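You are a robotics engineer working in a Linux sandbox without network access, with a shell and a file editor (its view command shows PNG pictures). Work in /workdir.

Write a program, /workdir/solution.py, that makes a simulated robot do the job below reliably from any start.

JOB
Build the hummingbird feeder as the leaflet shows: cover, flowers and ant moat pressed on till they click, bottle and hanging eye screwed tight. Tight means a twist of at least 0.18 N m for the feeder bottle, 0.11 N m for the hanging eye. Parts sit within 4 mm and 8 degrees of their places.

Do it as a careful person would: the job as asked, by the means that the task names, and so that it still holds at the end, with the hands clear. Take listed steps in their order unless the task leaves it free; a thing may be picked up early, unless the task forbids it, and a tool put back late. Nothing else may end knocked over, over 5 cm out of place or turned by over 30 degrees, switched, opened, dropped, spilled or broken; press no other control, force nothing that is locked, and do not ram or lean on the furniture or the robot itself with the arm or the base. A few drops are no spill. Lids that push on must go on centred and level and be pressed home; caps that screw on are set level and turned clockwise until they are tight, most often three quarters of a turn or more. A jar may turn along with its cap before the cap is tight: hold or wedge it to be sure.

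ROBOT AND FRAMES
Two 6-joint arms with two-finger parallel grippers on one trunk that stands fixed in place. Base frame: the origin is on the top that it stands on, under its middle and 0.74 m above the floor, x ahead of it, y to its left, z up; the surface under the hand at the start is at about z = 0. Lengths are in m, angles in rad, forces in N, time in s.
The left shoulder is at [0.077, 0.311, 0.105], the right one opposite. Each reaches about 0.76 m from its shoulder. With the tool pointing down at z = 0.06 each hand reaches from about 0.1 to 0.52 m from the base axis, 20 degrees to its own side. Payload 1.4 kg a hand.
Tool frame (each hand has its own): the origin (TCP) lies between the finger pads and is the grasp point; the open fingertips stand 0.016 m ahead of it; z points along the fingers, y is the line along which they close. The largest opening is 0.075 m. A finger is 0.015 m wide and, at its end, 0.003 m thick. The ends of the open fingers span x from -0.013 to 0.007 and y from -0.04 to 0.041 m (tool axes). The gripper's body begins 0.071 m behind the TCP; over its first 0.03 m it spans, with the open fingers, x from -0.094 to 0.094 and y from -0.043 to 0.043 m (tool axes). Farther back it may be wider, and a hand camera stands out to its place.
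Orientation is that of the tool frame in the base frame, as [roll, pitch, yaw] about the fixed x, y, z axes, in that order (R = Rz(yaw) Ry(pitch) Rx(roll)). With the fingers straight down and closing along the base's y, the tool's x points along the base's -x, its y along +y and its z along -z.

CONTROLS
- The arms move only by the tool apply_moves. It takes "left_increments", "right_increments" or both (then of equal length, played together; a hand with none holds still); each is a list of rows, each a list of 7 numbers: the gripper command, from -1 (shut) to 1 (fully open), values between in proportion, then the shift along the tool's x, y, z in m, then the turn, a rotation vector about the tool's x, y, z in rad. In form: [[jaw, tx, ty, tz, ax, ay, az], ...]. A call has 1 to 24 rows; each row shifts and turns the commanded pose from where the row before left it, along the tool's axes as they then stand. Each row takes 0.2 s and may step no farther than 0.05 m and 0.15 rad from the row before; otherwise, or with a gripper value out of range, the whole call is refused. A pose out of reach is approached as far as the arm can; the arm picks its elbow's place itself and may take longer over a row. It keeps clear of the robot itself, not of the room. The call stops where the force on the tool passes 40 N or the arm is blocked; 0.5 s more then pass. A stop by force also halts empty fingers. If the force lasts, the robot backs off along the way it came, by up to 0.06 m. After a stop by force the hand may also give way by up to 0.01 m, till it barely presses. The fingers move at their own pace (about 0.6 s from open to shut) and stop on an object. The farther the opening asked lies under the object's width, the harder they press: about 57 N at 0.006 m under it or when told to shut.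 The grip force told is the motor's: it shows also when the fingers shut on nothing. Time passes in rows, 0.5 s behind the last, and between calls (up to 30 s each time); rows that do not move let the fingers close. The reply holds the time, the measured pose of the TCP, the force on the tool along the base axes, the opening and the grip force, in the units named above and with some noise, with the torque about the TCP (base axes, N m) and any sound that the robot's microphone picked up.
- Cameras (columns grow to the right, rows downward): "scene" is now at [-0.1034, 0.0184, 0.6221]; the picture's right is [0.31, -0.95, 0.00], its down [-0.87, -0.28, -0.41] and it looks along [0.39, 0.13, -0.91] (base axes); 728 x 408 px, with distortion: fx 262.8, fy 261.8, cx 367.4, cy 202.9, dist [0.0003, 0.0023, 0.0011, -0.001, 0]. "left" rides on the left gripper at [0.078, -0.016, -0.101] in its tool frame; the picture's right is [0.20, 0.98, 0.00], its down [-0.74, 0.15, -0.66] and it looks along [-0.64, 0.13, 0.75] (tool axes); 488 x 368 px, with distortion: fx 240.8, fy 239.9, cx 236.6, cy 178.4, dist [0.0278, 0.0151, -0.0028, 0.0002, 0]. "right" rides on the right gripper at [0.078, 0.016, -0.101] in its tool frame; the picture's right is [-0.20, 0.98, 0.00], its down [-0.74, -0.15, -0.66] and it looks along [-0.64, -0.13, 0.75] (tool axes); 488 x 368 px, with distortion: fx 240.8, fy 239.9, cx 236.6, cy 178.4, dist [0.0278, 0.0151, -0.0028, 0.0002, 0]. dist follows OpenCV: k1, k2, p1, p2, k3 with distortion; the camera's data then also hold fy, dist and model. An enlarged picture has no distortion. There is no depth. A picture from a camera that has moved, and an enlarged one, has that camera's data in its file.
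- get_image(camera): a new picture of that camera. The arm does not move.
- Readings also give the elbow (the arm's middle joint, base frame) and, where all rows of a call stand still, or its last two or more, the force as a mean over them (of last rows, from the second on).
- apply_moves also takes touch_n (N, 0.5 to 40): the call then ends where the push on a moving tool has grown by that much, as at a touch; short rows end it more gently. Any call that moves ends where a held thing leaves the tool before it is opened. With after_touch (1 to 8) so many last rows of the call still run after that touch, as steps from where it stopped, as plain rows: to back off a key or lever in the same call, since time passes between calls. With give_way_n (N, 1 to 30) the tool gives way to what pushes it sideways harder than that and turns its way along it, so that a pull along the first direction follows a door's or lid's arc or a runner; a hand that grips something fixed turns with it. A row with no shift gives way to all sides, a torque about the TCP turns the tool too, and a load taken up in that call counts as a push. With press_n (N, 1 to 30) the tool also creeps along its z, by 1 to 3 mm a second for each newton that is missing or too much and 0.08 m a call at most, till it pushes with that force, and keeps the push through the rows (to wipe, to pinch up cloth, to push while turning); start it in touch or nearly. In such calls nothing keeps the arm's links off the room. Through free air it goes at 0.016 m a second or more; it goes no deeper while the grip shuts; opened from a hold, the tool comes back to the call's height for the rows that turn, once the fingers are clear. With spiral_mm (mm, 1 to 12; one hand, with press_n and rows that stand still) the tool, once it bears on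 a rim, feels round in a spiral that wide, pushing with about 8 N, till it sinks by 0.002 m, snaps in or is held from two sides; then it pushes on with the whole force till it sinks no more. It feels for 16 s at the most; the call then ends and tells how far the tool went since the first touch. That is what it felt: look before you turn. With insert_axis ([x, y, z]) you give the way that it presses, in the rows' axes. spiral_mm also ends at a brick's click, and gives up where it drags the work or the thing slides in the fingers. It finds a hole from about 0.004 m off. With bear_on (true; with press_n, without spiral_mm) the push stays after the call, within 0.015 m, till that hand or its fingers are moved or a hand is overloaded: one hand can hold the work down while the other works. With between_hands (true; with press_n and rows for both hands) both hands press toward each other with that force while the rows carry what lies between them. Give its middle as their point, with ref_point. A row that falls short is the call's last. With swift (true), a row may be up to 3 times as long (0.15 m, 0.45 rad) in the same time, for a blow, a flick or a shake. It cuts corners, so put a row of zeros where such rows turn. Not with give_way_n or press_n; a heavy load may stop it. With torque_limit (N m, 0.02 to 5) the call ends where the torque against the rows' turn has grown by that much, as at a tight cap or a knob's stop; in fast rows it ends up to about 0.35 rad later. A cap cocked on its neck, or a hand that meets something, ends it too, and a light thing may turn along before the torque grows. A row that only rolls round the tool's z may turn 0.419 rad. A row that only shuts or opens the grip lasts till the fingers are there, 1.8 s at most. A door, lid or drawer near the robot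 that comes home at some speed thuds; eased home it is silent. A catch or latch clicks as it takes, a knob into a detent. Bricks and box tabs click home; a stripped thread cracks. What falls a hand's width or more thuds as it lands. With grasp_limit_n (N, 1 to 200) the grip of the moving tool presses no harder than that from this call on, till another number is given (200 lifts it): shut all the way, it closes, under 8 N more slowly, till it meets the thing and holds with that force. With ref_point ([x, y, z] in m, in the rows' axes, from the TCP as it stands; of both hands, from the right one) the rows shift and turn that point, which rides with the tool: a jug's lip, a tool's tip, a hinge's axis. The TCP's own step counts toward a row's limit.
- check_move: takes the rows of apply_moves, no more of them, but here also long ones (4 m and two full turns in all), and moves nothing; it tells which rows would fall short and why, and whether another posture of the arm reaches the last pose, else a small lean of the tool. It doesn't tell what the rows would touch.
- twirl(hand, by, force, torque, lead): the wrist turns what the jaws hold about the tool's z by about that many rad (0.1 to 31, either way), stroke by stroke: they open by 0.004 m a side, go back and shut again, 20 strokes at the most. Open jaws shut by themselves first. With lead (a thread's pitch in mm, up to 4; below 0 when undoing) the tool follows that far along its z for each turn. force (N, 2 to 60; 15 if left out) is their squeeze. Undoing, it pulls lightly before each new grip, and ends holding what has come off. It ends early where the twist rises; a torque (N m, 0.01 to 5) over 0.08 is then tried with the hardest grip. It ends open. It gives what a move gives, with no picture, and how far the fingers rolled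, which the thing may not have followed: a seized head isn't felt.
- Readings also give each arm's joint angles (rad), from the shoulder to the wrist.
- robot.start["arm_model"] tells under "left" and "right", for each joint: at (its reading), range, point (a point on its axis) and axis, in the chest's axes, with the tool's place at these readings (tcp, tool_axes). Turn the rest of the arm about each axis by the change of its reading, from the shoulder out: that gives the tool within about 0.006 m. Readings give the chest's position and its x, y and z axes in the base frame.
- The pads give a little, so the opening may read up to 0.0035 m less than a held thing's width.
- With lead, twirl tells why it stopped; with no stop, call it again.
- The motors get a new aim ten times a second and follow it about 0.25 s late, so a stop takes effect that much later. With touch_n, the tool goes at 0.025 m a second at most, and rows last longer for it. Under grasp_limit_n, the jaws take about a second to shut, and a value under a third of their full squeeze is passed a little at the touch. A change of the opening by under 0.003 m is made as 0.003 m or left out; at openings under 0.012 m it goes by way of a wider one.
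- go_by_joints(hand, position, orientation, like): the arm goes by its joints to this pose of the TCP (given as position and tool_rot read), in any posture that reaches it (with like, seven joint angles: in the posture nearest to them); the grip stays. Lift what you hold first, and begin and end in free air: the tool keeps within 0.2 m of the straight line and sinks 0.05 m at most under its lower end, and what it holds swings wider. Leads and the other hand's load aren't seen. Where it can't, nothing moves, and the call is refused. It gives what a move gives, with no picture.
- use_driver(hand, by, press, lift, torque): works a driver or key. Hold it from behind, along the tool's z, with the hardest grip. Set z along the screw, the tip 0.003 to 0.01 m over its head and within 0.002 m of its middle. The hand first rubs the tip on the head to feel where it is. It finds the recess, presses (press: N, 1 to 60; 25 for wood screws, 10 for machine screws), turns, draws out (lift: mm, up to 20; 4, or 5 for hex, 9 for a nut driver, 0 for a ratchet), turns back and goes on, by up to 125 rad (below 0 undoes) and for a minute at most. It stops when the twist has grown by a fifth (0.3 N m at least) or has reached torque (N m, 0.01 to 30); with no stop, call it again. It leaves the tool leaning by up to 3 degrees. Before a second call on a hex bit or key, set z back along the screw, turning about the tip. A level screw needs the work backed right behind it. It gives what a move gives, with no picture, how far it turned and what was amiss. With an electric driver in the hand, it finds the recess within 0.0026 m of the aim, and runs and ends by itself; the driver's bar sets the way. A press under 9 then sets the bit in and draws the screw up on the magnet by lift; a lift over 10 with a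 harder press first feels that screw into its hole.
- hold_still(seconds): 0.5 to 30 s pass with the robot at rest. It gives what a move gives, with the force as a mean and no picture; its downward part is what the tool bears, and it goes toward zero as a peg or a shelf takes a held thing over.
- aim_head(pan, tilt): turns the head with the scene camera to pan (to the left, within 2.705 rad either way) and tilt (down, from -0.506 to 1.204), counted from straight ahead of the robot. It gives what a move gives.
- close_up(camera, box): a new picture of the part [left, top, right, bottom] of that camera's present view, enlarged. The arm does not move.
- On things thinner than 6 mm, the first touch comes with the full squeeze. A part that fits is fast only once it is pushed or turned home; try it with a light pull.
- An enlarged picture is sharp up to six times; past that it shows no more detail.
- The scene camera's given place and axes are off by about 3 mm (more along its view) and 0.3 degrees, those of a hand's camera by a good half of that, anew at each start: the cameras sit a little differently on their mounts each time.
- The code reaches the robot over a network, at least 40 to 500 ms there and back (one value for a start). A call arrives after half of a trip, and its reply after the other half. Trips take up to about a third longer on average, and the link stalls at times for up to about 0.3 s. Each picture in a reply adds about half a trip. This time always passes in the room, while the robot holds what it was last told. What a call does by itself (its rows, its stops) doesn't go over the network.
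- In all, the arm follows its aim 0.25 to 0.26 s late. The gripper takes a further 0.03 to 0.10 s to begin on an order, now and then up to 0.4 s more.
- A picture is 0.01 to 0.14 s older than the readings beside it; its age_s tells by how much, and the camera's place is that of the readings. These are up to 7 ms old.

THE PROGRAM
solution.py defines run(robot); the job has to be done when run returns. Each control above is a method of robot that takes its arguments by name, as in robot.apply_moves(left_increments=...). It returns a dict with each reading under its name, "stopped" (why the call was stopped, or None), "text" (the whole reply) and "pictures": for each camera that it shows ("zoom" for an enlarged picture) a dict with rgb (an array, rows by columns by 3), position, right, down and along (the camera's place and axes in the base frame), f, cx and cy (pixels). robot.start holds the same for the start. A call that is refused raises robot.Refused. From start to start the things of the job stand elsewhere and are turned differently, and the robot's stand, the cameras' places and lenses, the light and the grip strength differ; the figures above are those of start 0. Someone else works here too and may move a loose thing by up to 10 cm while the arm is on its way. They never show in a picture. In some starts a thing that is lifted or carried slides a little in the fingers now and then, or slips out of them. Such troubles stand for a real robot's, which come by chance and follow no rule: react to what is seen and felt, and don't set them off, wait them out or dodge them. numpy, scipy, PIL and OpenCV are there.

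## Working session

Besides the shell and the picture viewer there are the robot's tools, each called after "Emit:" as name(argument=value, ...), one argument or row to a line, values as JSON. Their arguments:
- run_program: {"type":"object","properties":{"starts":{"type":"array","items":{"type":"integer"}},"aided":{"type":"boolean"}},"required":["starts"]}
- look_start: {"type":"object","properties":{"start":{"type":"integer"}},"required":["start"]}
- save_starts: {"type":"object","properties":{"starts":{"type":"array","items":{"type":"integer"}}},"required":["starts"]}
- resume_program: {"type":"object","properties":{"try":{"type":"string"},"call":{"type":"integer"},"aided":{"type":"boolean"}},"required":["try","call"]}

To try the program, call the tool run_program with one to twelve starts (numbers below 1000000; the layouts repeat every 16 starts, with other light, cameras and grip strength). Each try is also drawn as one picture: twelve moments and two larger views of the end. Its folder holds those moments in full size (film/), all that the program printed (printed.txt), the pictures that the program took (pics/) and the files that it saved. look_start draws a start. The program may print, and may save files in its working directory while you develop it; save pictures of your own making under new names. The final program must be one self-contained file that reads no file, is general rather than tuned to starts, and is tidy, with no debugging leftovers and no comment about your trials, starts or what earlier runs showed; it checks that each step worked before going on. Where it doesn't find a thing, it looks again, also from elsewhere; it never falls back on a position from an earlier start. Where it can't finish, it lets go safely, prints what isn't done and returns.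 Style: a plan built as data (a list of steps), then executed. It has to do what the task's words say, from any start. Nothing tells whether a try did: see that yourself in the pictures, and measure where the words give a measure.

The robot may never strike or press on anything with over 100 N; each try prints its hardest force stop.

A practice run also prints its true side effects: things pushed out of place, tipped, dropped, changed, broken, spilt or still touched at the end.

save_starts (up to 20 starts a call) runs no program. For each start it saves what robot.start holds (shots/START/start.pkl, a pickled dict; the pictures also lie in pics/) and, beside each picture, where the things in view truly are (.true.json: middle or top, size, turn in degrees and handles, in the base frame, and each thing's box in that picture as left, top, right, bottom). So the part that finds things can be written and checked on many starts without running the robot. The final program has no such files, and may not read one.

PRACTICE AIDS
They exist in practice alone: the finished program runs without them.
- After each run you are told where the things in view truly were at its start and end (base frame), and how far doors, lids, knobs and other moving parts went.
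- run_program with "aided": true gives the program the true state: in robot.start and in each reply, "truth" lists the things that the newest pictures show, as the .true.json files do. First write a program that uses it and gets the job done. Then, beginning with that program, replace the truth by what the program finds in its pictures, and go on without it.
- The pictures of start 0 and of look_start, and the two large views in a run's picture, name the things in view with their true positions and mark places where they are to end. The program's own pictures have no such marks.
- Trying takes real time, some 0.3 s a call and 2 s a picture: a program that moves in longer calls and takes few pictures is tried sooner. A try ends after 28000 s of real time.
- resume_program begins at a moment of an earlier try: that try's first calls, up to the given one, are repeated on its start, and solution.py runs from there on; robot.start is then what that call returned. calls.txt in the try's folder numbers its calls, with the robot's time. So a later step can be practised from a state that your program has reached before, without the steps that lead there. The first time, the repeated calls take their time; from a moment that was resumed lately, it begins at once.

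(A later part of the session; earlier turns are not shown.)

```bash
cd /workdir && cat src/i_hands.py src/j_fit.py
```

```text
from h_setup import *  # BUILD


# --------------------------------------------------------------------------------------
# Handling: choosing a hold, picking up, passing from arm to arm by way of the table, letting go
# --------------------------------------------------------------------------------------

SLANTS = [*np.arange(-0.2, 0.95, 0.1), 1.1, 1.3, 1.5, 2.5, -0.5, -0.8, -1.1, -1.4, -2.42]
HOVER = 15 * MM
JAW_MARGIN = 16 * MM
RELAY_COST = 1.0
FULL_SQUEEZE, SOFT_SQUEEZE = 200, 3  # newtons


@dataclass
class Hold:
    """A grip with the hand's pose in the part's frame."""
    grip: Grip
    slant: float
    hand: np.ndarray

    def turned(self, angle):
        return Hold(self.grip, self.slant, spin(angle) @ self.hand)

    @property
    def opening(self):
        return min(WIDEST, self.grip.width * MM + JAW_MARGIN)

    @property
    def makeshift(self):
        """Whether it will only do for picking up a part that has fallen over."""
        return self.grip.depth < 3 or not -0.3 < self.slant < 1.0


def over(hand, height):
    """A hand's pose raised within the plane of its fingers."""
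    up = unit(UP - hand[:3, 1] * hand[2, 1])
    return pose(up * height / up[2]) @ hand


@lru_cache
def holds_for(name):
    return [Hold(grip, slant, grip.hand(turn, slant))
            for grip in KINDS[name].grips for turn in grip.headings for slant in SLANTS]


class Handling(Survey):
    def overhang(self, thing, T, hands):
        """How far a thing at a pose stands up above the fingertips."""
        return thing.bulk(T)[:, 3].max() - hands[..., 2, 3] - FINGERTIP * hands[..., 2, 2]

    def efforts(self, arm, thing, T, at_seat=False, holds=None):
        """For each hold (rows) and each of its like turns (columns), how awkward it is with the thing at a pose."""
        holds, turns = holds or holds_for(thing.name), thing.kind.turns(at_seat)
        hands = T @ np.array([spin(turn) for turn in turns]) @ np.array([[hold.hand] for hold in holds])
        above = hands.copy()
        above[..., 2, 3] += np.maximum(self.overhang(thing, T, hands), thing.kind.entry * MM) + HOVER
        postures, offset = arm.solve(hands), arm.reading - arm.posture
        spare = np.minimum(leeway(postures + offset), leeway(arm.solve(above) + offset))
        hosts = [other for other in self.things if other.found and other is not thing and not at_seat
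                 and distances(np.r_[apply(T, thing.kind.shape.centre)[:2], 0, 0][None], other.bulk()) < 0]
        cylinders = self.obstacles(arm, [thing, *hosts])
        surrounds = (norm(cylinders[:, :2] - T[:2, 3]) < 5 * MM) & (cylinders[:, 3] > thing.bulk(T)[0, 3]) & at_seat
        cylinders = np.vstack([cylinders[~surrounds], self.furniture(), *[host.posts() for host in hosts]])
        cylinders = cylinders[(cylinders[:, 3] > thing.bottom(T) + 1.5 * MM) | (not hosts)]
        room, widths = np.zeros(spare.shape), np.array([[hold.opening] for hold in holds])
        for width in np.unique(widths):
            some = (spare > 0.05) & (widths == width)
            if some.any():
                room[some] = self.clearance(arm, postures[some], width, cylinders, floor=-0.02)
                fingers = carried(hands[some], hand_spheres(arm, width))
                too_deep = min(thing.bottom(T), 0.04) - MM - (fingers[..., 2] - fingers[..., 3]).min(1)
                room[some] = np.where(too_deep > 0, np.minimum(room[some], -3 * too_deep), room[some])
                if self.other(arm).steadying:
                    room[some] = np.minimum(room[some], self.hands_apart(arm, hands[some], width))
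        room = np.minimum(room, (hands @ arm.camera.nominal)[..., 2, 3] - LOW_THINGS - 0.022)
        reach = norm(hands[..., :2, 3] - arm.base[:2, 3])
        effort = (0.06 / np.maximum(spare, 0.01) + 4 * MM / np.maximum(room, MM) - room.clip(max=0) / MM
                  + 2 * reach ** 2 + 4 * (1 + hands[..., 2, 2]) + 0.05 * postures[..., 5] ** 2)
        effort += sum(3 * np.exp(-norm(postures - mishap) ** 2) for mishap in arm.mishaps)
        effort += np.array([[hold.grip.handicap * at_seat] for hold in holds])
        return effort + NO_WAY * (2 * (spare <= 0.05) + (room <= 2 * MM))

    def transfer(self, thing, origins, targets, turns=None):
        """The cost, arm and hold of the easiest carry, given each arm's efforts at its two ends."""
        total = np.array([origin + target.min(1, keepdims=True) for origin, target in zip(origins, targets)])
        arm, hold, turn = np.unravel_index(total.argmin(), total.shape)
        return total.min(), self.arms[arm], holds_for(thing.name)[hold].turned((thing.kind.turns() if turns is None else turns)[turn])

    def free_spots(self, thing, count):
        """Poses on the bare table between the arms at which a thing may be set down."""
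        dish, spots = self.all("dish")[0], []
        jig = apply(dish.pose, np.vstack([around(4, np.pi / 4) * 0.085, around(4) * 0.06]))
        cylinders = np.vstack([self.obstacles(self.arms[0], [thing]), self.furniture(), jig[:, [0, 1, 2, 2]] * [1, 1, 0, 0] + [0, 0, 0.045, 0]]
                              + [[*other.home[:2], 0.06, 0] for other in self.things if other.kind.rest and other.found])
        stance = pose(turn=thing.pose) if lean(thing.pose) > 45 * DEG else np.eye(4)
        if lean(stance) > 120 * DEG:  # upside down, it is first laid on its side
            stance = pose(turn=[102 * DEG, 0, 0])
        stance = raised(stance, -thing.bottom(stance))
        footprint = thing.bulk(stance)[:, [0, 1, 3, 2]] * [1, 1, 0, 1]
        for x, y, turn in self.random.uniform([0.08, -0.2, -np.pi], [0.45, 0.25, np.pi], (3000, 3)):
            T = pose([x, y, 0]) @ spin(turn)
            if distances(carried(T, footprint), cylinders) > 0.012:
                spots.append(T @ stance)
            if len(spots) == count:
                break
        return spots

    def next_carry(self, thing, goal):
        """The cost, arm and hold with which to carry a thing to its seat; also a spot where it
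        has to be set down and taken anew, if that is the easier way."""
        origins = [self.efforts(arm, thing, thing.pose) for arm in self.arms]
        targets = [self.efforts(arm, thing, goal, at_seat=True) for arm in self.arms]
        ways = [(*self.transfer(thing, origins, targets), None)]
        for spot in self.free_spots(thing, 60) if ways[0][0] > (NO_WAY if thing.kind.sunk else 2 + RELAY_COST) else []:
            between = [self.efforts(arm, thing, spot) for arm in self.arms]
            cost, arm, hold = self.transfer(thing, origins, between)
            ways.append((cost + self.transfer(thing, between, targets)[0] + RELAY_COST, arm, hold, spot))
        return min(ways, key=lambda way: way[0])

    def open_jaws(self, arm, opening):
        arm.jaw = opening
        self.play(arm, [arm.aim] * 2)
        if arm.gentle:
            self.play(arm, [arm.aim], grasp_limit_n=FULL_SQUEEZE)
            arm.gentle = False

    def squeeze(self, arm, force):
        """Shut the fingers and wait until they rest."""
        arm.jaw, arm.gentle = 0.0, force < FULL_SQUEEZE
        for _ in range(6 if arm.gentle else 1):
            before = arm.opening
            self.play(arm, [arm.aim] * 2, grasp_limit_n=force)
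            if before - arm.opening < 0.5 * MM:
                break

    def ease_to(self, arm, aim, step):
        count = int(np.abs(aim - arm.aim).max() / step) + 2
        self.play(arm, [*np.linspace(arm.aim, aim, count)[1:], aim, aim])

    def relax(self, arm):
        """Take all strain off the joints where they stand."""
        for _ in range(3):
            if np.abs(arm.strain).max() > 0.6:
                self.ease_to(arm, arm.reading + arm.droop_and_friction(arm.reading)[0], 0.03)

    def make_way(self, arm, place):
        """Take the other arm away from a place where this one is going."""
        other = self.other(arm)
        if not other.steadying:
            crossing = other.name == "right" and min(place[1], arm.hand.pose[1, 3]) < -0.05
            self.park(other, 1.4 if crossing else LOOKOUTS[0][0][self.arms.index(other)])

    def align(self, arm, frame, measure, weights, tries):
        """Bring the hand or its load to a goal, which measure() finds anew after each move."""
        for attempt in range(tries + 1):
            goal = measure()
            error = gap(frame.pose, goal)
            DEV.note("  align", error[:3] / MM, error[3:] / DEG, weights @ error)  # DEV
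            if np.abs(weights @ error).max() < 1.1 + 0.15 * attempt or attempt == tries:
                return error
            self.trim(arm, frame, goal, weights)

    def locate(self, arm, thing):
        thing.found = self.look_around(arm.camera, thing)
        if not thing.found and not thing.fitted:
            self.recognise(arm.camera, [thing], [thing.centre], 30 * MM, True)
        if not thing.found:
            thing.found = thing.fitted
            raise Failure(f"the {thing.name} is not where it was")
        return thing.pose

    def grip_pose(self, arm, thing, hold):
        """Look where the hand has to go for a hold on a thing that it has come close to."""
        hand = self.locate(arm, thing) @ hold.hand
        step = gap(arm.hand.pose, hand)
        if norm(step[3:]) > 20 * DEG or norm(step[:2]) > 12 * MM + 0.4 * abs(step[2]):
            raise Failure(f"the {thing.name} does not lie as it did")
        return hand

    def take_hold(self, arm, thing, hold):
        self.make_way(arm, thing.centre)
        height = max(0.0, self.overhang(thing, thing.pose, thing.pose @ hold.hand)) + HOVER
        arm.jaw = hold.opening
        arm.mishaps.append(arm.solve(thing.pose @ hold.hand))
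        self.travel(arm, arm.solve(over(thing.pose @ hold.hand, height)))
        for across in (2.2, 1.0, 1.0):
            self.align(arm, arm.hand, lambda: over(self.grip_pose(arm, thing, hold), height),
                       np.diag(1 / deviations(across, 8, 2.5, 3)), 3)
            self.straight(arm, raised(thing.pose @ hold.hand, 0.5 * MM))
            if gap(thing.pose @ hold.hand, arm.hand.pose)[2] < 5 * MM:
                self.close_on(arm, thing, hold)
                arm.mishaps.pop()
                return
            self.straight(arm, over(arm.hand.pose, HOVER))
        raise Failure(f"the fingers do not get down around the {thing.name}")

    def close_on(self, arm, thing, hold):
        self.align(arm, arm.hand, lambda: self.grip_pose(arm, thing, hold),
                   np.diag(1 / deviations(1.2, 1.0 + hold.grip.depth / 12, 1.2, 2 if thing.kind.folds else 6)), 3)
        self.squeeze(arm, SOFT_SQUEEZE if thing.kind.soft else FULL_SQUEEZE)
        DEV.note("gripped", thing.name, arm.opening / MM, hold.grip.width)  # DEV
        if not (-10 if thing.kind.soft else -4) < arm.opening / MM - hold.grip.width < 3:
            raise Failure(f"the fingers did not close on the {thing.name}")
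        thing.attach(arm.hand)
        thing.loosen(deviations(0.7, 0.5, 1.2, 1.5))
        arm.load, arm.hold = thing, hold
        if thing.kind.soft:
            across, share = thing.local[1, :3], 1 - (arm.opening / MM + 0.7) / hold.grip.width
            thing.squashed = ring_shape(pose(turn=np.eye(3) - share * np.outer(across, across)))

    def pick(self, arm, thing, hold):
        self.take_hold(arm, thing, hold)
        thing.fastened = False
        self.straight(arm, raised(arm.hand.pose, max(thing.kind.entry * MM + HOVER, 0.025)), 4 * MM, free=False)
        self.check_load(arm)

    def feels_load(self, arm):
        return arm.opening > 0.3 * arm.hold.grip.width * MM

    def check_load(self, arm):
        """See how the load lies in the fingers."""
        if not self.feels_load(arm):
            raise Failure(f"the {arm.load.name} has slipped from the fingers")
        if not self.look_around(arm.camera, arm.load):
            raise Failure(f"the {arm.load.name} cannot be made out in the fingers")

    def release(self, arm, host=None, opening=None):
        """Open the fingers; the load stays on its host, or on the table."""
        self.relax(arm)
        thing, arm.load = arm.load, None
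        thing.squashed = None
        thing.attach(host)
        thing.loosen(deviations(0.7, 1.5, 1.5, 1.5))
        self.open_jaws(arm, min(WIDEST, opening or arm.opening + 12 * MM))

    def withdraw(self, arm, thing):
        height = self.overhang(thing, thing.pose, arm.hand.pose) + HOVER
        if height > 0:
            self.straight(arm, raised(arm.hand.pose, height))

    def get_clear(self, arm):
        """Open an empty hand and raise it over the things around it."""
        if arm.jaw < arm.opening + MM:
            self.open_jaws(arm, min(WIDEST, arm.opening + 8 * MM))
        tips = apply(arm.hand.pose, UP * FINGERTIP)
        cylinders = np.vstack([thing.bulk() for thing in self.things])
        top = cylinders[norm(cylinders[:, :2] - tips[:2]) < cylinders[:, 2] + 0.04, 3].max(initial=LOW_THINGS)
        if tips[2] < top + HOVER / 2:
            self.straight(arm, raised(arm.hand.pose, top + HOVER - tips[2]))

    def set_down(self, arm, spot):
        thing = arm.load
        self.make_way(arm, spot[:3, 3])
        self.travel(arm, arm.solve(raised(spot, HOVER + 10 * MM) @ inv(thing.local)))
        self.look_around(arm.camera, thing)
        self.straight(arm, raised(spot, -3 * MM) @ inv(thing.local), 4 * MM, free=False)
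        self.release(arm)
        thing.place(None, pose([*thing.pose[:2, 3], spot[2, 3]], spin(heading(thing.pose @ inv(spot))) @ spot),
                    AS_FALLEN / 3 if lean(spot) > 0.1 else deviations(3, 0.5, 0.3, 3))
        self.withdraw(arm, thing)
        self.locate(arm, thing)

    def easiest(self, arm, poses, at_seat=False):
        """Of some poses for the load as it is held, and their like turns, the cost, pose and turn of the easiest."""
        thing = arm.load
        efforts = np.array([self.efforts(arm, thing, T, at_seat, [Hold(arm.hold.grip, 0, inv(thing.local))])[0] for T in poses])
        best, turn = np.unravel_index(efforts.argmin(), efforts.shape)
        return efforts.min(), poses[best], spin(thing.kind.turns(at_seat)[turn])

    def put_aside(self, arm):
        """Set the load down on the bare table."""
        spots = self.free_spots(arm.load, 40)
        cost, spot, turn = self.easiest(arm, spots) if spots else (NO_WAY, None, None)
        if cost >= NO_WAY:
            raise Failure(f"there is no room to set the {arm.load.name} down")
        self.straight(arm, raised(arm.hand.pose, HOVER), free=False)
        self.set_down(arm, spot @ turn)
from i_hands import *  # BUILD


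# --------------------------------------------------------------------------------------
# Fitting: entering a seat, pressing home, screwing tight
# --------------------------------------------------------------------------------------

@dataclass
class Seat:
    """Where a part belongs, in the frame of the part that takes it."""
    host: Thing
    local: np.ndarray
    landmarks: tuple = ()

    @property
    def pose(self):
        return self.host.pose @ self.local

    def goal(self, thing):
        """Where the hand lets the thing go: a soft one is only put into the seat's mouth."""
        return raised(self.pose, (thing.kind.entry + 4) * MM * thing.kind.soft)

    def nearest(self, thing):
        """The seated pose that is turned most nearly as the thing is now."""
        turn = heading(inv(self.pose) @ thing.pose)
        return self.pose @ spin(turn - wrap(turn, 2 * np.pi / thing.kind.folds) if thing.kind.keyed else turn)

    def offset(self, thing):
        """How far the thing is from being seated, in the seat's axes."""
        return gap(np.eye(4), inv(self.nearest(thing)) @ thing.pose)

    def contains(self, thing, depth=2 * MM):
        """Whether the thing has gone into the seat's mouth by that depth at least."""
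        offset = self.offset(thing)
        return norm(offset[:2]) < 4.5 * MM and norm(offset[3:]) < 25 * DEG and -5 * MM < offset[2] < thing.kind.entry * MM - depth

    def bears(self, thing):
        """Whether the thing sits in its place."""
        offset = self.offset(thing)
        return norm(offset[:3]) < 3.2 * MM and norm(offset[3:]) < 7 * DEG


class Fitting(Handling):
    def present(self, arm, seat):
        """Carry the load to a place above its seat."""
        thing = arm.load
        cost, _, turn = self.easiest(arm, [seat.goal(thing)], at_seat=True)
        if cost > NO_WAY + 10:
            raise Failure(f"the {arm.name} hand cannot bring the {thing.name} to its place")
        self.make_way(arm, seat.pose[:3, 3])
        self.travel(arm, arm.solve(raised(seat.pose @ turn, thing.kind.entry * MM + HOVER) @ inv(thing.local)))

    def find_seat(self, arm, seat):
        for _ in range(3):
            if any([self.look(arm.camera, thing) for thing in (*seat.landmarks, seat.host)]):
                return
            arm.loosen(3 * arm.STRAY)
        if not self.look_around(arm.camera, seat.host):
            raise Failure(f"the {seat.host.name} cannot be seen")

    def measure(self, arm, seat):
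        """Look at the load and its seat; returns the load's offset from being seated."""
        self.check_load(arm)
        self.find_seat(arm, seat)
        DEV.note("  offset", seat.offset(arm.load)[:3] / MM, seat.offset(arm.load)[3:] / DEG)  # DEV
        return seat.offset(arm.load)

    def hover(self, arm, seat, height, tolerance, tries):
        """Line the load up at a height from which the shoulder alone swings it into the seat's mouth."""
        thing = arm.load
        swing = arm.jacobian(thing.pose[:3, 3])[:, 1]
        swing /= swing[2]

        def goal():
            self.measure(arm, seat)
            return nudge(seat.nearest(thing) @ pose(UP * thing.kind.entry * MM), swing * height)

        self.align(arm, thing, goal, (np.eye(6) - np.outer(swing - np.eye(6)[2], np.eye(6)[2])) / tolerance[:, None], tries)

    def dip(self, arm, seat, depth):
        """Swing the load down by the shoulder alone, to a depth below the seat's mouth."""
        thing = arm.load
        drop = seat.offset(thing)[2] - thing.kind.entry * MM + depth
        step = -np.eye(6)[1] * drop / arm.jacobian(thing.pose[:3, 3])[2, 1]
        self.follow(arm, arm.reading + np.outer([0.5, 1], step), free=False)

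    def enter(self, arm, seat):
        """Bring the load into the mouth of its seat."""
        mouth = arm.load.kind.entry * MM
        for attempt in range(8):
            height = self.measure(arm, seat)[2]
            if seat.contains(arm.load):
                return
            if height < mouth - 2 * MM:
                self.straight(arm, raised(arm.hand.pose, mouth + 3.5 * MM - height), free=False)
            self.lower(arm, seat, mouth + 3.5 * MM)
            self.hover(arm, seat, 3.2 * MM, deviations(0.4 if attempt else 0.6, 2, 0.9, 1.3 if arm.load.kind.keyed else 8), 3)
            self.dip(arm, seat, 4.5 * MM)
        raise Failure(f"the {arm.load.name} did not enter its seat")

    def lower(self, arm, seat, height):
        """Move the load straight to a height over its seated pose."""
        thing = arm.load
        self.straight(arm, seat.nearest(thing) @ pose(UP * height) @ inv(thing.local), 3 * MM, free=False)

    def push(self, arm, force, point):
        """Bear straight down on a point with a force."""
        J = arm.jacobian(point)
        sinking = np.linalg.solve(J, [0, 0, -1, 0, 0, 0])
        droop, friction = arm.droop_and_friction(arm.reading)
        self.ease_to(arm, arm.reading + droop + np.clip(sinking, -1, 1) * friction - J[2] * force / STIFFNESS, 0.015)

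    def press(self, arm, snaps):
        """Push on the load harder and harder until so many joints have snapped; tells whether they have."""
        for force in (6, 14, 21, 27, 32, 36):
            if self.snaps < snaps:
                self.push(arm, force, arm.load.pose[:3, 3])
                DEV.note("  pushed", force, arm.force, self.snaps)  # DEV
        self.relax(arm)
        return self.snaps >= snaps
```

```bash
cd /workdir && cat src/g_motion.py src/h_setup.py
```

```text
from f_sight import *  # BUILD


# --------------------------------------------------------------------------------------
# Moving: keeping clear of things, travelling, and fine alignment
# --------------------------------------------------------------------------------------

HEAD_POLE = [(0, 0, 0.06, 0.04), (-0.01, 0, 0.045, 0.8), (-0.06, 0, 0.045, 0.8)]
LOW_THINGS = 25 * MM  # the jig and the parts board are lower than this
FOLDED = np.array([0.0, -0.35, 1.68, 1.4, 0.0, 0.0])
LEANING = np.array([0.0, 0.3, 1.02, 1.62, 0.0, 0.0])
JERKINESS = np.array([1.0, 1.8, 2.2, 1.0, 1.0, 3.0]) / 1000  # how far a joint misses a small step (rad)


def hand_spheres(arm, opening):
    """Spheres (x, y, z, radius) that make up a hand, in its own frame."""
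    sections, spheres = np.array(FINGER_SECTIONS), []
    for z in (14, 8, 0, -11, -24, -40, -56):
        x0, x1, inner, outer = [np.interp(z, sections[:, 0], column) for column in sections.T[1:]]
        radius = max(2.0, (outer - inner) / 2)
        spheres += [(x, side * (opening / MM / 2 + (inner + outer) / 2), z, radius)
                    for x in np.linspace(x0 + radius, x1 - radius, 3) for side in (1, -1)]
    spheres += [(x, y * (12 + opening / MM / 2), -84, 24) for x in (-76, -44, -12) for y in (-1, 0, 1)]
    spheres += [(-44, 0, z, 42) for z in (-125, -165, -200)]
    lens = arm.camera.nominal[:3, 3] / MM
    spheres += [(*(lens + (8, 0, -10)), 22), (50, lens[1], -125, 12), (20, lens[1], -140, 12)]
    return np.array(spheres) * MM


def distances(spheres, cylinders):
    """The least distance of each set of spheres from upright cylinders that stand on the table."""
    aside = np.hypot(*(spheres[..., None, k] - cylinders[:, k] for k in (0, 1))) - cylinders[:, 2]
    above = spheres[..., None, 2] - cylinders[:, 3]
    apart = np.where((aside > 0) & (above > 0), np.hypot(aside, above), np.maximum(aside, above))
    return (apart.min(-1) - spheres[..., 3]).min(-1)


def carried(frames, spheres):
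    """Spheres given in a frame, in the base frame for each pose of it."""
    centres = spheres[:, :3] @ np.swapaxes(frames[..., :3, :3], -1, -2) + frames[..., None, :3, 3]
    return np.concatenate([centres, np.broadcast_to(spheres[:, 3:], centres[..., :1].shape)], -1)


class Motion(Sight):
    backdrop = None
    snaps = 0  # how many snap joints were heard to close, less those heard to come apart

    def link_spheres(self, frames):
        along = np.array([(0, 0, z, 0.04) for z in (0.0, 0.06, 0.12, 0.19, 0.255)])
        return np.concatenate([carried(frames[..., link, :, :], along) for link in (1, 2)], -2)

    def furniture(self):
        """The head's pole, and the leaflet and wall that stand behind the row of parts."""
        dish, cover = self.all("dish")[0], self.all("cover")[0]
        if self.backdrop is None and dish.found and cover.found:
            ways = around(4, heading(dish.pose))
            ways = ways[np.argsort(np.abs(ways @ (dish.centre - cover.centre)))[:2]]
            back = max(ways, key=lambda way: way @ dish.centre)
            self.backdrop = [(*(dish.centre + back * (9 + behind))[:2], 9, top) for behind, top in ((0.24, 0.27), (0.38, 2))]
        return np.array(HEAD_POLE + (self.backdrop or []))

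    def obstacles(self, arm, without=()):
        cylinders = [HEAD_POLE] + [[(*arm.base[:2, 3], 0.055, 0.15), (*self.other(arm).base[:2, 3], 0.07, 0.35)]]
        cylinders += [thing.bulk() for thing in self.things
                      if thing.found and thing is not arm.load and thing not in without]
        return np.vstack(cylinders)

    def keep_out(self, arm, postures, spheres):
        """For each posture, how far the arm is from what the robot refuses, which goes by its
        readings: a hand at the pole, its shoulder or a mounting plate, or a wrist over its own base."""
        frames = link_frames(arm.base, postures + arm.reading - arm.posture)
        zones = [(0, 0, 0.046, 1), (*arm.base[:2, 3], 0.07, 0.15)]
        zones += [(either.base[0, 3], either.base[1, 3] + y, 0.046, 0.058) for either in self.arms for y in (-0.076, 0, 0.076)]
        wrist_out = ((frames[:, 5, :3, 3] - arm.base[:3, 3]) * frames[:, 0, :3, 0]).sum(1)
        return np.minimum(distances(carried(frames[:, 6], spheres), np.array(zones)), wrist_out - 0.05)

    def clearance(self, arm, postures, opening, cylinders, floor=0.0, load=None):
        """For each posture, the least distance of the hand and its load from everything else."""
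        frames, spheres = link_frames(arm.base, postures), hand_spheres(arm, opening)
        allowed = self.keep_out(arm, postures, spheres)
        if load:
            points = load.shape.edges[:, :3]
            points = points[np.unique(np.round(points / 0.012), axis=0, return_index=True)[1]]
            spheres = np.vstack([spheres, np.c_[apply(load.local, points), np.full(len(points), 2 * MM)]])
        spheres, (upper_arm, forearm) = carried(frames[:, 6], spheres), np.split(self.link_spheres(frames), 2, 1)
        bulky = spheres[:, spheres[0, :, 3] > 0.02]
        from_self = norm(bulky[:, :, None, :3] - upper_arm[:, None, :, :3]) - bulky[:, :, None, 3] - 0.04
        return np.min([distances(spheres, cylinders), distances(forearm, cylinders), from_self.min((1, 2)),
                       (spheres[..., 2] - spheres[..., 3]).min(1) - floor, allowed], 0)

    def hands_apart(self, arm, hands, opening):
        """For each pose of a hand, its least distance from the other hand."""
        other = self.other(arm)
        mine, theirs = carried(hands, hand_spheres(arm, opening)), carried(other.hand.pose, hand_spheres(other, other.opening))
        return (norm(mine[..., None, :3] - theirs[:, :3]) - mine[..., None, 3] - theirs[:, 3]).min((-1, -2))

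    def route(self, arm, goal):
        """Corner postures of a way to a goal that keeps clear of everything."""
        other = self.other(arm)
        frames = link_frames(other.base, other.posture)
        x, y, z, radius = np.vstack([self.link_spheres(frames), carried(frames[6], hand_spheres(other, WIDEST))[::4]]).T
        cylinders = np.vstack([self.obstacles(arm), self.furniture(), np.c_[x, y, radius + 0.02, z + radius]])
        start = arm.posture
        ends = self.clearance(arm, np.array([start, goal]), arm.opening, cylinders, LOW_THINGS, arm.load)

        def rated(corners):
            legs = zip(corners, corners[1:])
            postures = np.vstack([np.linspace(a, b, int(np.abs(b - a).max() / 0.05) + 2) for a, b in legs])
            places = arm.tool(postures)[:, :3, 3]
            wanted = np.min([end + 0.2 * norm(places - place) for end, place in zip(ends, places[[0, -1]])], 0)
            free = self.clearance(arm, postures, arm.opening, cylinders, LOW_THINGS, arm.load)
            lack = np.maximum(np.minimum(wanted, 0.028) - free - 3 * MM, 0)
            return 200 * (lack.max() + lack.mean()) + norm(np.diff(corners, axis=0)).sum(), lack.max(), corners

        direct = np.linspace(start, goal, 4)
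        best = rated(direct)
        shortenings = 20 * (best[1] > 0)
        for _ in range(300):
            corners = best[2].copy()
            if best[1]:
                corners[1:3] += self.random.normal([0, -0.7, -0.2, 0, 0, 0], 0.5, (2, 6)) * self.random.choice([0.05, 0.12, 0.3])
            elif shortenings:
                corners += (direct - corners) * self.random.choice([0, 0, 0.2, 0.5], (4, 6))
                shortenings -= 1
            else:
                break
            corners[1:3] = np.clip(corners[1:3], JOINT_RANGES[:, 0] + 0.14, JOINT_RANGES[:, 1] - 0.14)
            best = min(best, rated(corners), key=lambda item: item[0])
        DEV.note("route", best[0], best[1] / MM, _, level=2)  # DEV
        if best[1] > 0.012:
            raise Failure(f"the {arm.name} arm has no clear way")
        return best[2]

    def play(self, arm, aims, **options):
        """Send aims to the robot; tells whether the call was stopped."""
        rows = arm.rows(aims)
        for first in range(0, len(rows), 24):
            reply = self.robot.apply_moves(**{arm.name + "_increments": rows[first:first + 24]}, **options)
            for either in self.arms:
                either.take_reading(reply)
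            heard = str(reply.get("heard"))
            self.snaps += heard.count("snap") - heard.count("pop")
            DEV.played(self, arm, reply)  # DEV
            if reply["stopped"] or "out of reach" in reply["text"]:
                arm.lose_aim()
                return True
        return False

    def follow(self, arm, readings, free=True):
        """Move along a path of joint readings; free tells that nothing will be touched."""
        aims, strain, expected = arm.aims_along(readings)
        start = arm.reading
        if self.play(arm, aims):
            raise Failure(f"the {arm.name} arm was stopped on its way")
        DEV.note("  follow", arm.name, (expected - arm.reading) / MM, "s", strain, "cB", np.array(arm.droop_and_friction(arm.reading)) / MM, level=2)  # DEV
        if free:
            arm.learn(np.vstack([start, readings]), strain, expected)

    def travel(self, arm, goal):
        corners = self.route(arm, goal)
        lengths = np.cumsum([0] + [max(np.abs(b - a).max(), 3 * norm(gap(arm.tool(a), arm.tool(b))[:3])) + 1e-9
                                   for a, b in zip(corners, corners[1:])])
        count = int(lengths[-1] / 0.1) + 4
        speeds = np.minimum(np.minimum(np.arange(count), np.arange(count)[::-1]) + 0.5, 3)
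        along = np.cumsum(speeds) / speeds.sum() * lengths[-1]
        self.follow(arm, arm.readings_for(np.array([np.interp(along, lengths, joint) for joint in corners.T]).T))

    def straight(self, arm, goal, step=6 * MM, free=True):
        """Move the hand along a straight line, as far as the arm can."""
        postures = arm.solve(line_to(arm.hand.pose, goal, step))
        postures = postures[np.cumprod(leeway(postures) > min(0.0, leeway(arm.posture))) > 0]
        if len(postures):
            self.follow(arm, arm.readings_for(postures), free)

    def park(self, arm, swing):
        """Swing an arm outward, out of the scene camera's view and out of the other arm's way."""
        for swing in np.linspace(swing, 0, 8):
            goal = (LEANING if swing > 1.5 else FOLDED) + np.eye(6)[0] * swing * np.sign(arm.base[1, 3])
            if self.clearance(arm, np.linspace(FOLDED, goal, 12), WIDEST, self.furniture()).min() > 0:
                break
        if np.abs(goal - arm.posture).max() > 0.15:
            self.travel(arm, goal)

    def trim(self, arm, frame, goal, weights):
        """Work the hand or its load to a goal close by, going by the readings, until the weighted
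        error is below one. It uses as few joints as will do, and frees them with short pulses."""
        boost = np.zeros(6)
        for _ in range(8):
            weighted, wanted = weights @ arm.jacobian(frame.pose[:3, 3]), weights @ gap(frame.pose, goal)

            def solution(joints):
                used = weighted * joints
                step = np.linalg.solve(used.T @ used + np.eye(6), used.T @ wanted)
                return np.sum((wanted - used @ step) ** 2) + np.sum((JERKINESS * used) ** 2), step

            left, step = min(map(solution, itertools.product((0, 1), repeat=6)), key=lambda item: item[0])
            if np.abs(wanted).max() < 0.9 or left > wanted @ wanted - 0.7:
                break
            before, way = arm.reading, np.sign(np.round(step, 5))
            if np.abs(step).max() > 2 * SLIP_STEP:
                self.follow(arm, np.array([before + step]))
            else:
                droop, friction = arm.droop_and_friction(before)
                self.play(arm, [before + droop + way * (1.15 * friction + boost) + 1.4 * step, before + droop + step])
                moved = np.sign(arm.reading - before) * (np.abs(arm.reading - before) > 0.0017)
                boost += 0.002 * np.abs(way) * np.where(moved == way, -1, 1)
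                arm.ripple = np.clip(arm.ripple + 0.003 * (way - moved), -0.01, 0.01)
            DEV.note("  trim", wanted, "step", step / MM, "got", (arm.reading - before) / MM, level=1)  # DEV
from g_motion import *  # BUILD


# --------------------------------------------------------------------------------------
# Getting to know the table and the arms
# --------------------------------------------------------------------------------------

# How far the left and the right arm are swung aside, and the head's pan and tilt
LOOKOUTS = [((2.0, 0.0), 0.25, 1.0), ((2.42, 1.2), 0.5, 0.95), ((1.3, -0.3), -0.1, 1.1)]


class Survey(Motion):
    def stand_up(self, arm):
        """Raise a hand over everything that may be on the table."""
        T = arm.hand.pose
        outward = np.cross(unit((T - arm.base)[:3, 3] * [1, 1, 0]), UP)
        self.straight(arm, pose([*T[:2, 3], 0.19], rot(0.55 * outward) @ T[:3, :3]), 20 * MM)

    def survey(self, after_fall=False):
        """Check every loose thing with the scene camera and search for those that are missing."""
        unchecked = [thing for thing in self.things if thing.found and not thing.parent]
        for lookout in LOOKOUTS:
            swings, pan, tilt = lookout
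            for arm, swing in sorted(zip(self.arms, swings), key=lambda item: abs(item[0].hand.pose[1, 3])):
                self.park(arm, swing)
            self.robot.aim_head(pan=pan, tilt=tilt)
            self.snap(self.scene, np.array(PATCHES))
            while unchecked:
                thing = unchecked.pop()
                thing.found = self.look(self.scene, thing) or thing.fitted
            self.search(self.scene, KINDS, PATCHES)
            if after_fall or lookout is LOOKOUTS[-1]:
                self.search(self.scene, KINDS, PATCHES, fallen=True)
            if not self.missing():
                return

    def hunt(self, thing):
        """Look for a thing with the hands' cameras, from several sides of where it was last."""
        for arm in sorted(self.arms, key=lambda arm: norm(thing.centre - arm.base[:3, 3])):
            for posture in [] if arm.load else self.viewpoints(arm, thing, 3):
                self.stand_aside(self.other(arm))
                arm.jaw = WIDEST
                self.travel(arm, posture)
                thing.found = self.look_around(arm.camera, thing)
                self.search(arm.camera, [thing.name], [thing.centre], fallen=True)
                if thing.found:
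                    return

    def viewpoints(self, arm, thing, count):
        """Postures, as unlike each other as may be, from which a hand's camera faces a thing."""
        turns = self.random.uniform([-0.3, -0.7, -np.pi], [0.3, 0.3, np.pi], (600, 3))
        hands = np.array([pose(thing.centre) @ spin(z) @ DOWN @ pose(turn=[x, y, 0]) @ pose(UP * -0.115)
                          for x, y, z in turns])
        postures = arm.solve(hands)
        postures = postures[leeway(postures) > 0.12]
        if len(postures):
            cylinders = np.vstack([self.obstacles(arm), self.furniture()])
            postures = postures[self.clearance(arm, postures, WIDEST, cylinders, LOW_THINGS) > 0.035]
        chosen = [postures[norm(postures[:, 4:]).argmin()]] if len(postures) else []
        while 0 < len(chosen) < min(count, len(postures)):
            apart = norm((postures[:, None] - np.array(chosen)) * [1, 1, 1, 1, 2, 0.6]).min(1)
            chosen.append(postures[apart.argmax()])
        return chosen[:1] + sorted(chosen[1:], key=lambda posture: posture[5])

    def calibrate(self, arm):
        """Learn the errors of an arm's readings by looking at the large parts from several sides."""
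        seen = 0
        large = sorted(self.all("dish") + self.all("cover"), key=lambda thing: norm(thing.centre - arm.base[:3, 3]))
        for thing, count in zip(large, (4, 2)):
            for posture in self.viewpoints(arm, thing, count):
                self.travel(arm, posture)
                self.look_at_fingers(arm)
                seen += self.look(arm.camera, thing, tries=12)
        DEV.note("calibrated", arm.name, self.belief.mean[arm.errors] / MM, self.belief.mean[arm.parent.slot] / MM, self.belief.mean[arm.hand.slot] / MM)  # DEV
        if seen < 3:
            raise Failure(f"the {arm.name} hand's camera could not make out the dish and the cover")
        self.stand_aside(arm)

    def stand_aside(self, arm):
        self.park(arm, LOOKOUTS[0][0][self.arms.index(arm)])

    def prepare(self):
        for arm in self.arms:
            self.stand_up(arm)
        self.search(self.scene, ("dish", "cover"), PATCHES)
        self.survey()
        for thing in self.all("dish") + self.all("cover"):
            if not thing.found:
                raise Failure(f"the {thing.name} cannot be found")
        for thing in self.things:
            thing.home = thing.centre
        self.all("dish")[0].fitted = True
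        DEV.note("missing", [t.name for t in self.things if not t.found])  # DEV
        for arm in self.arms[::-1]:
            self.calibrate(arm)
```

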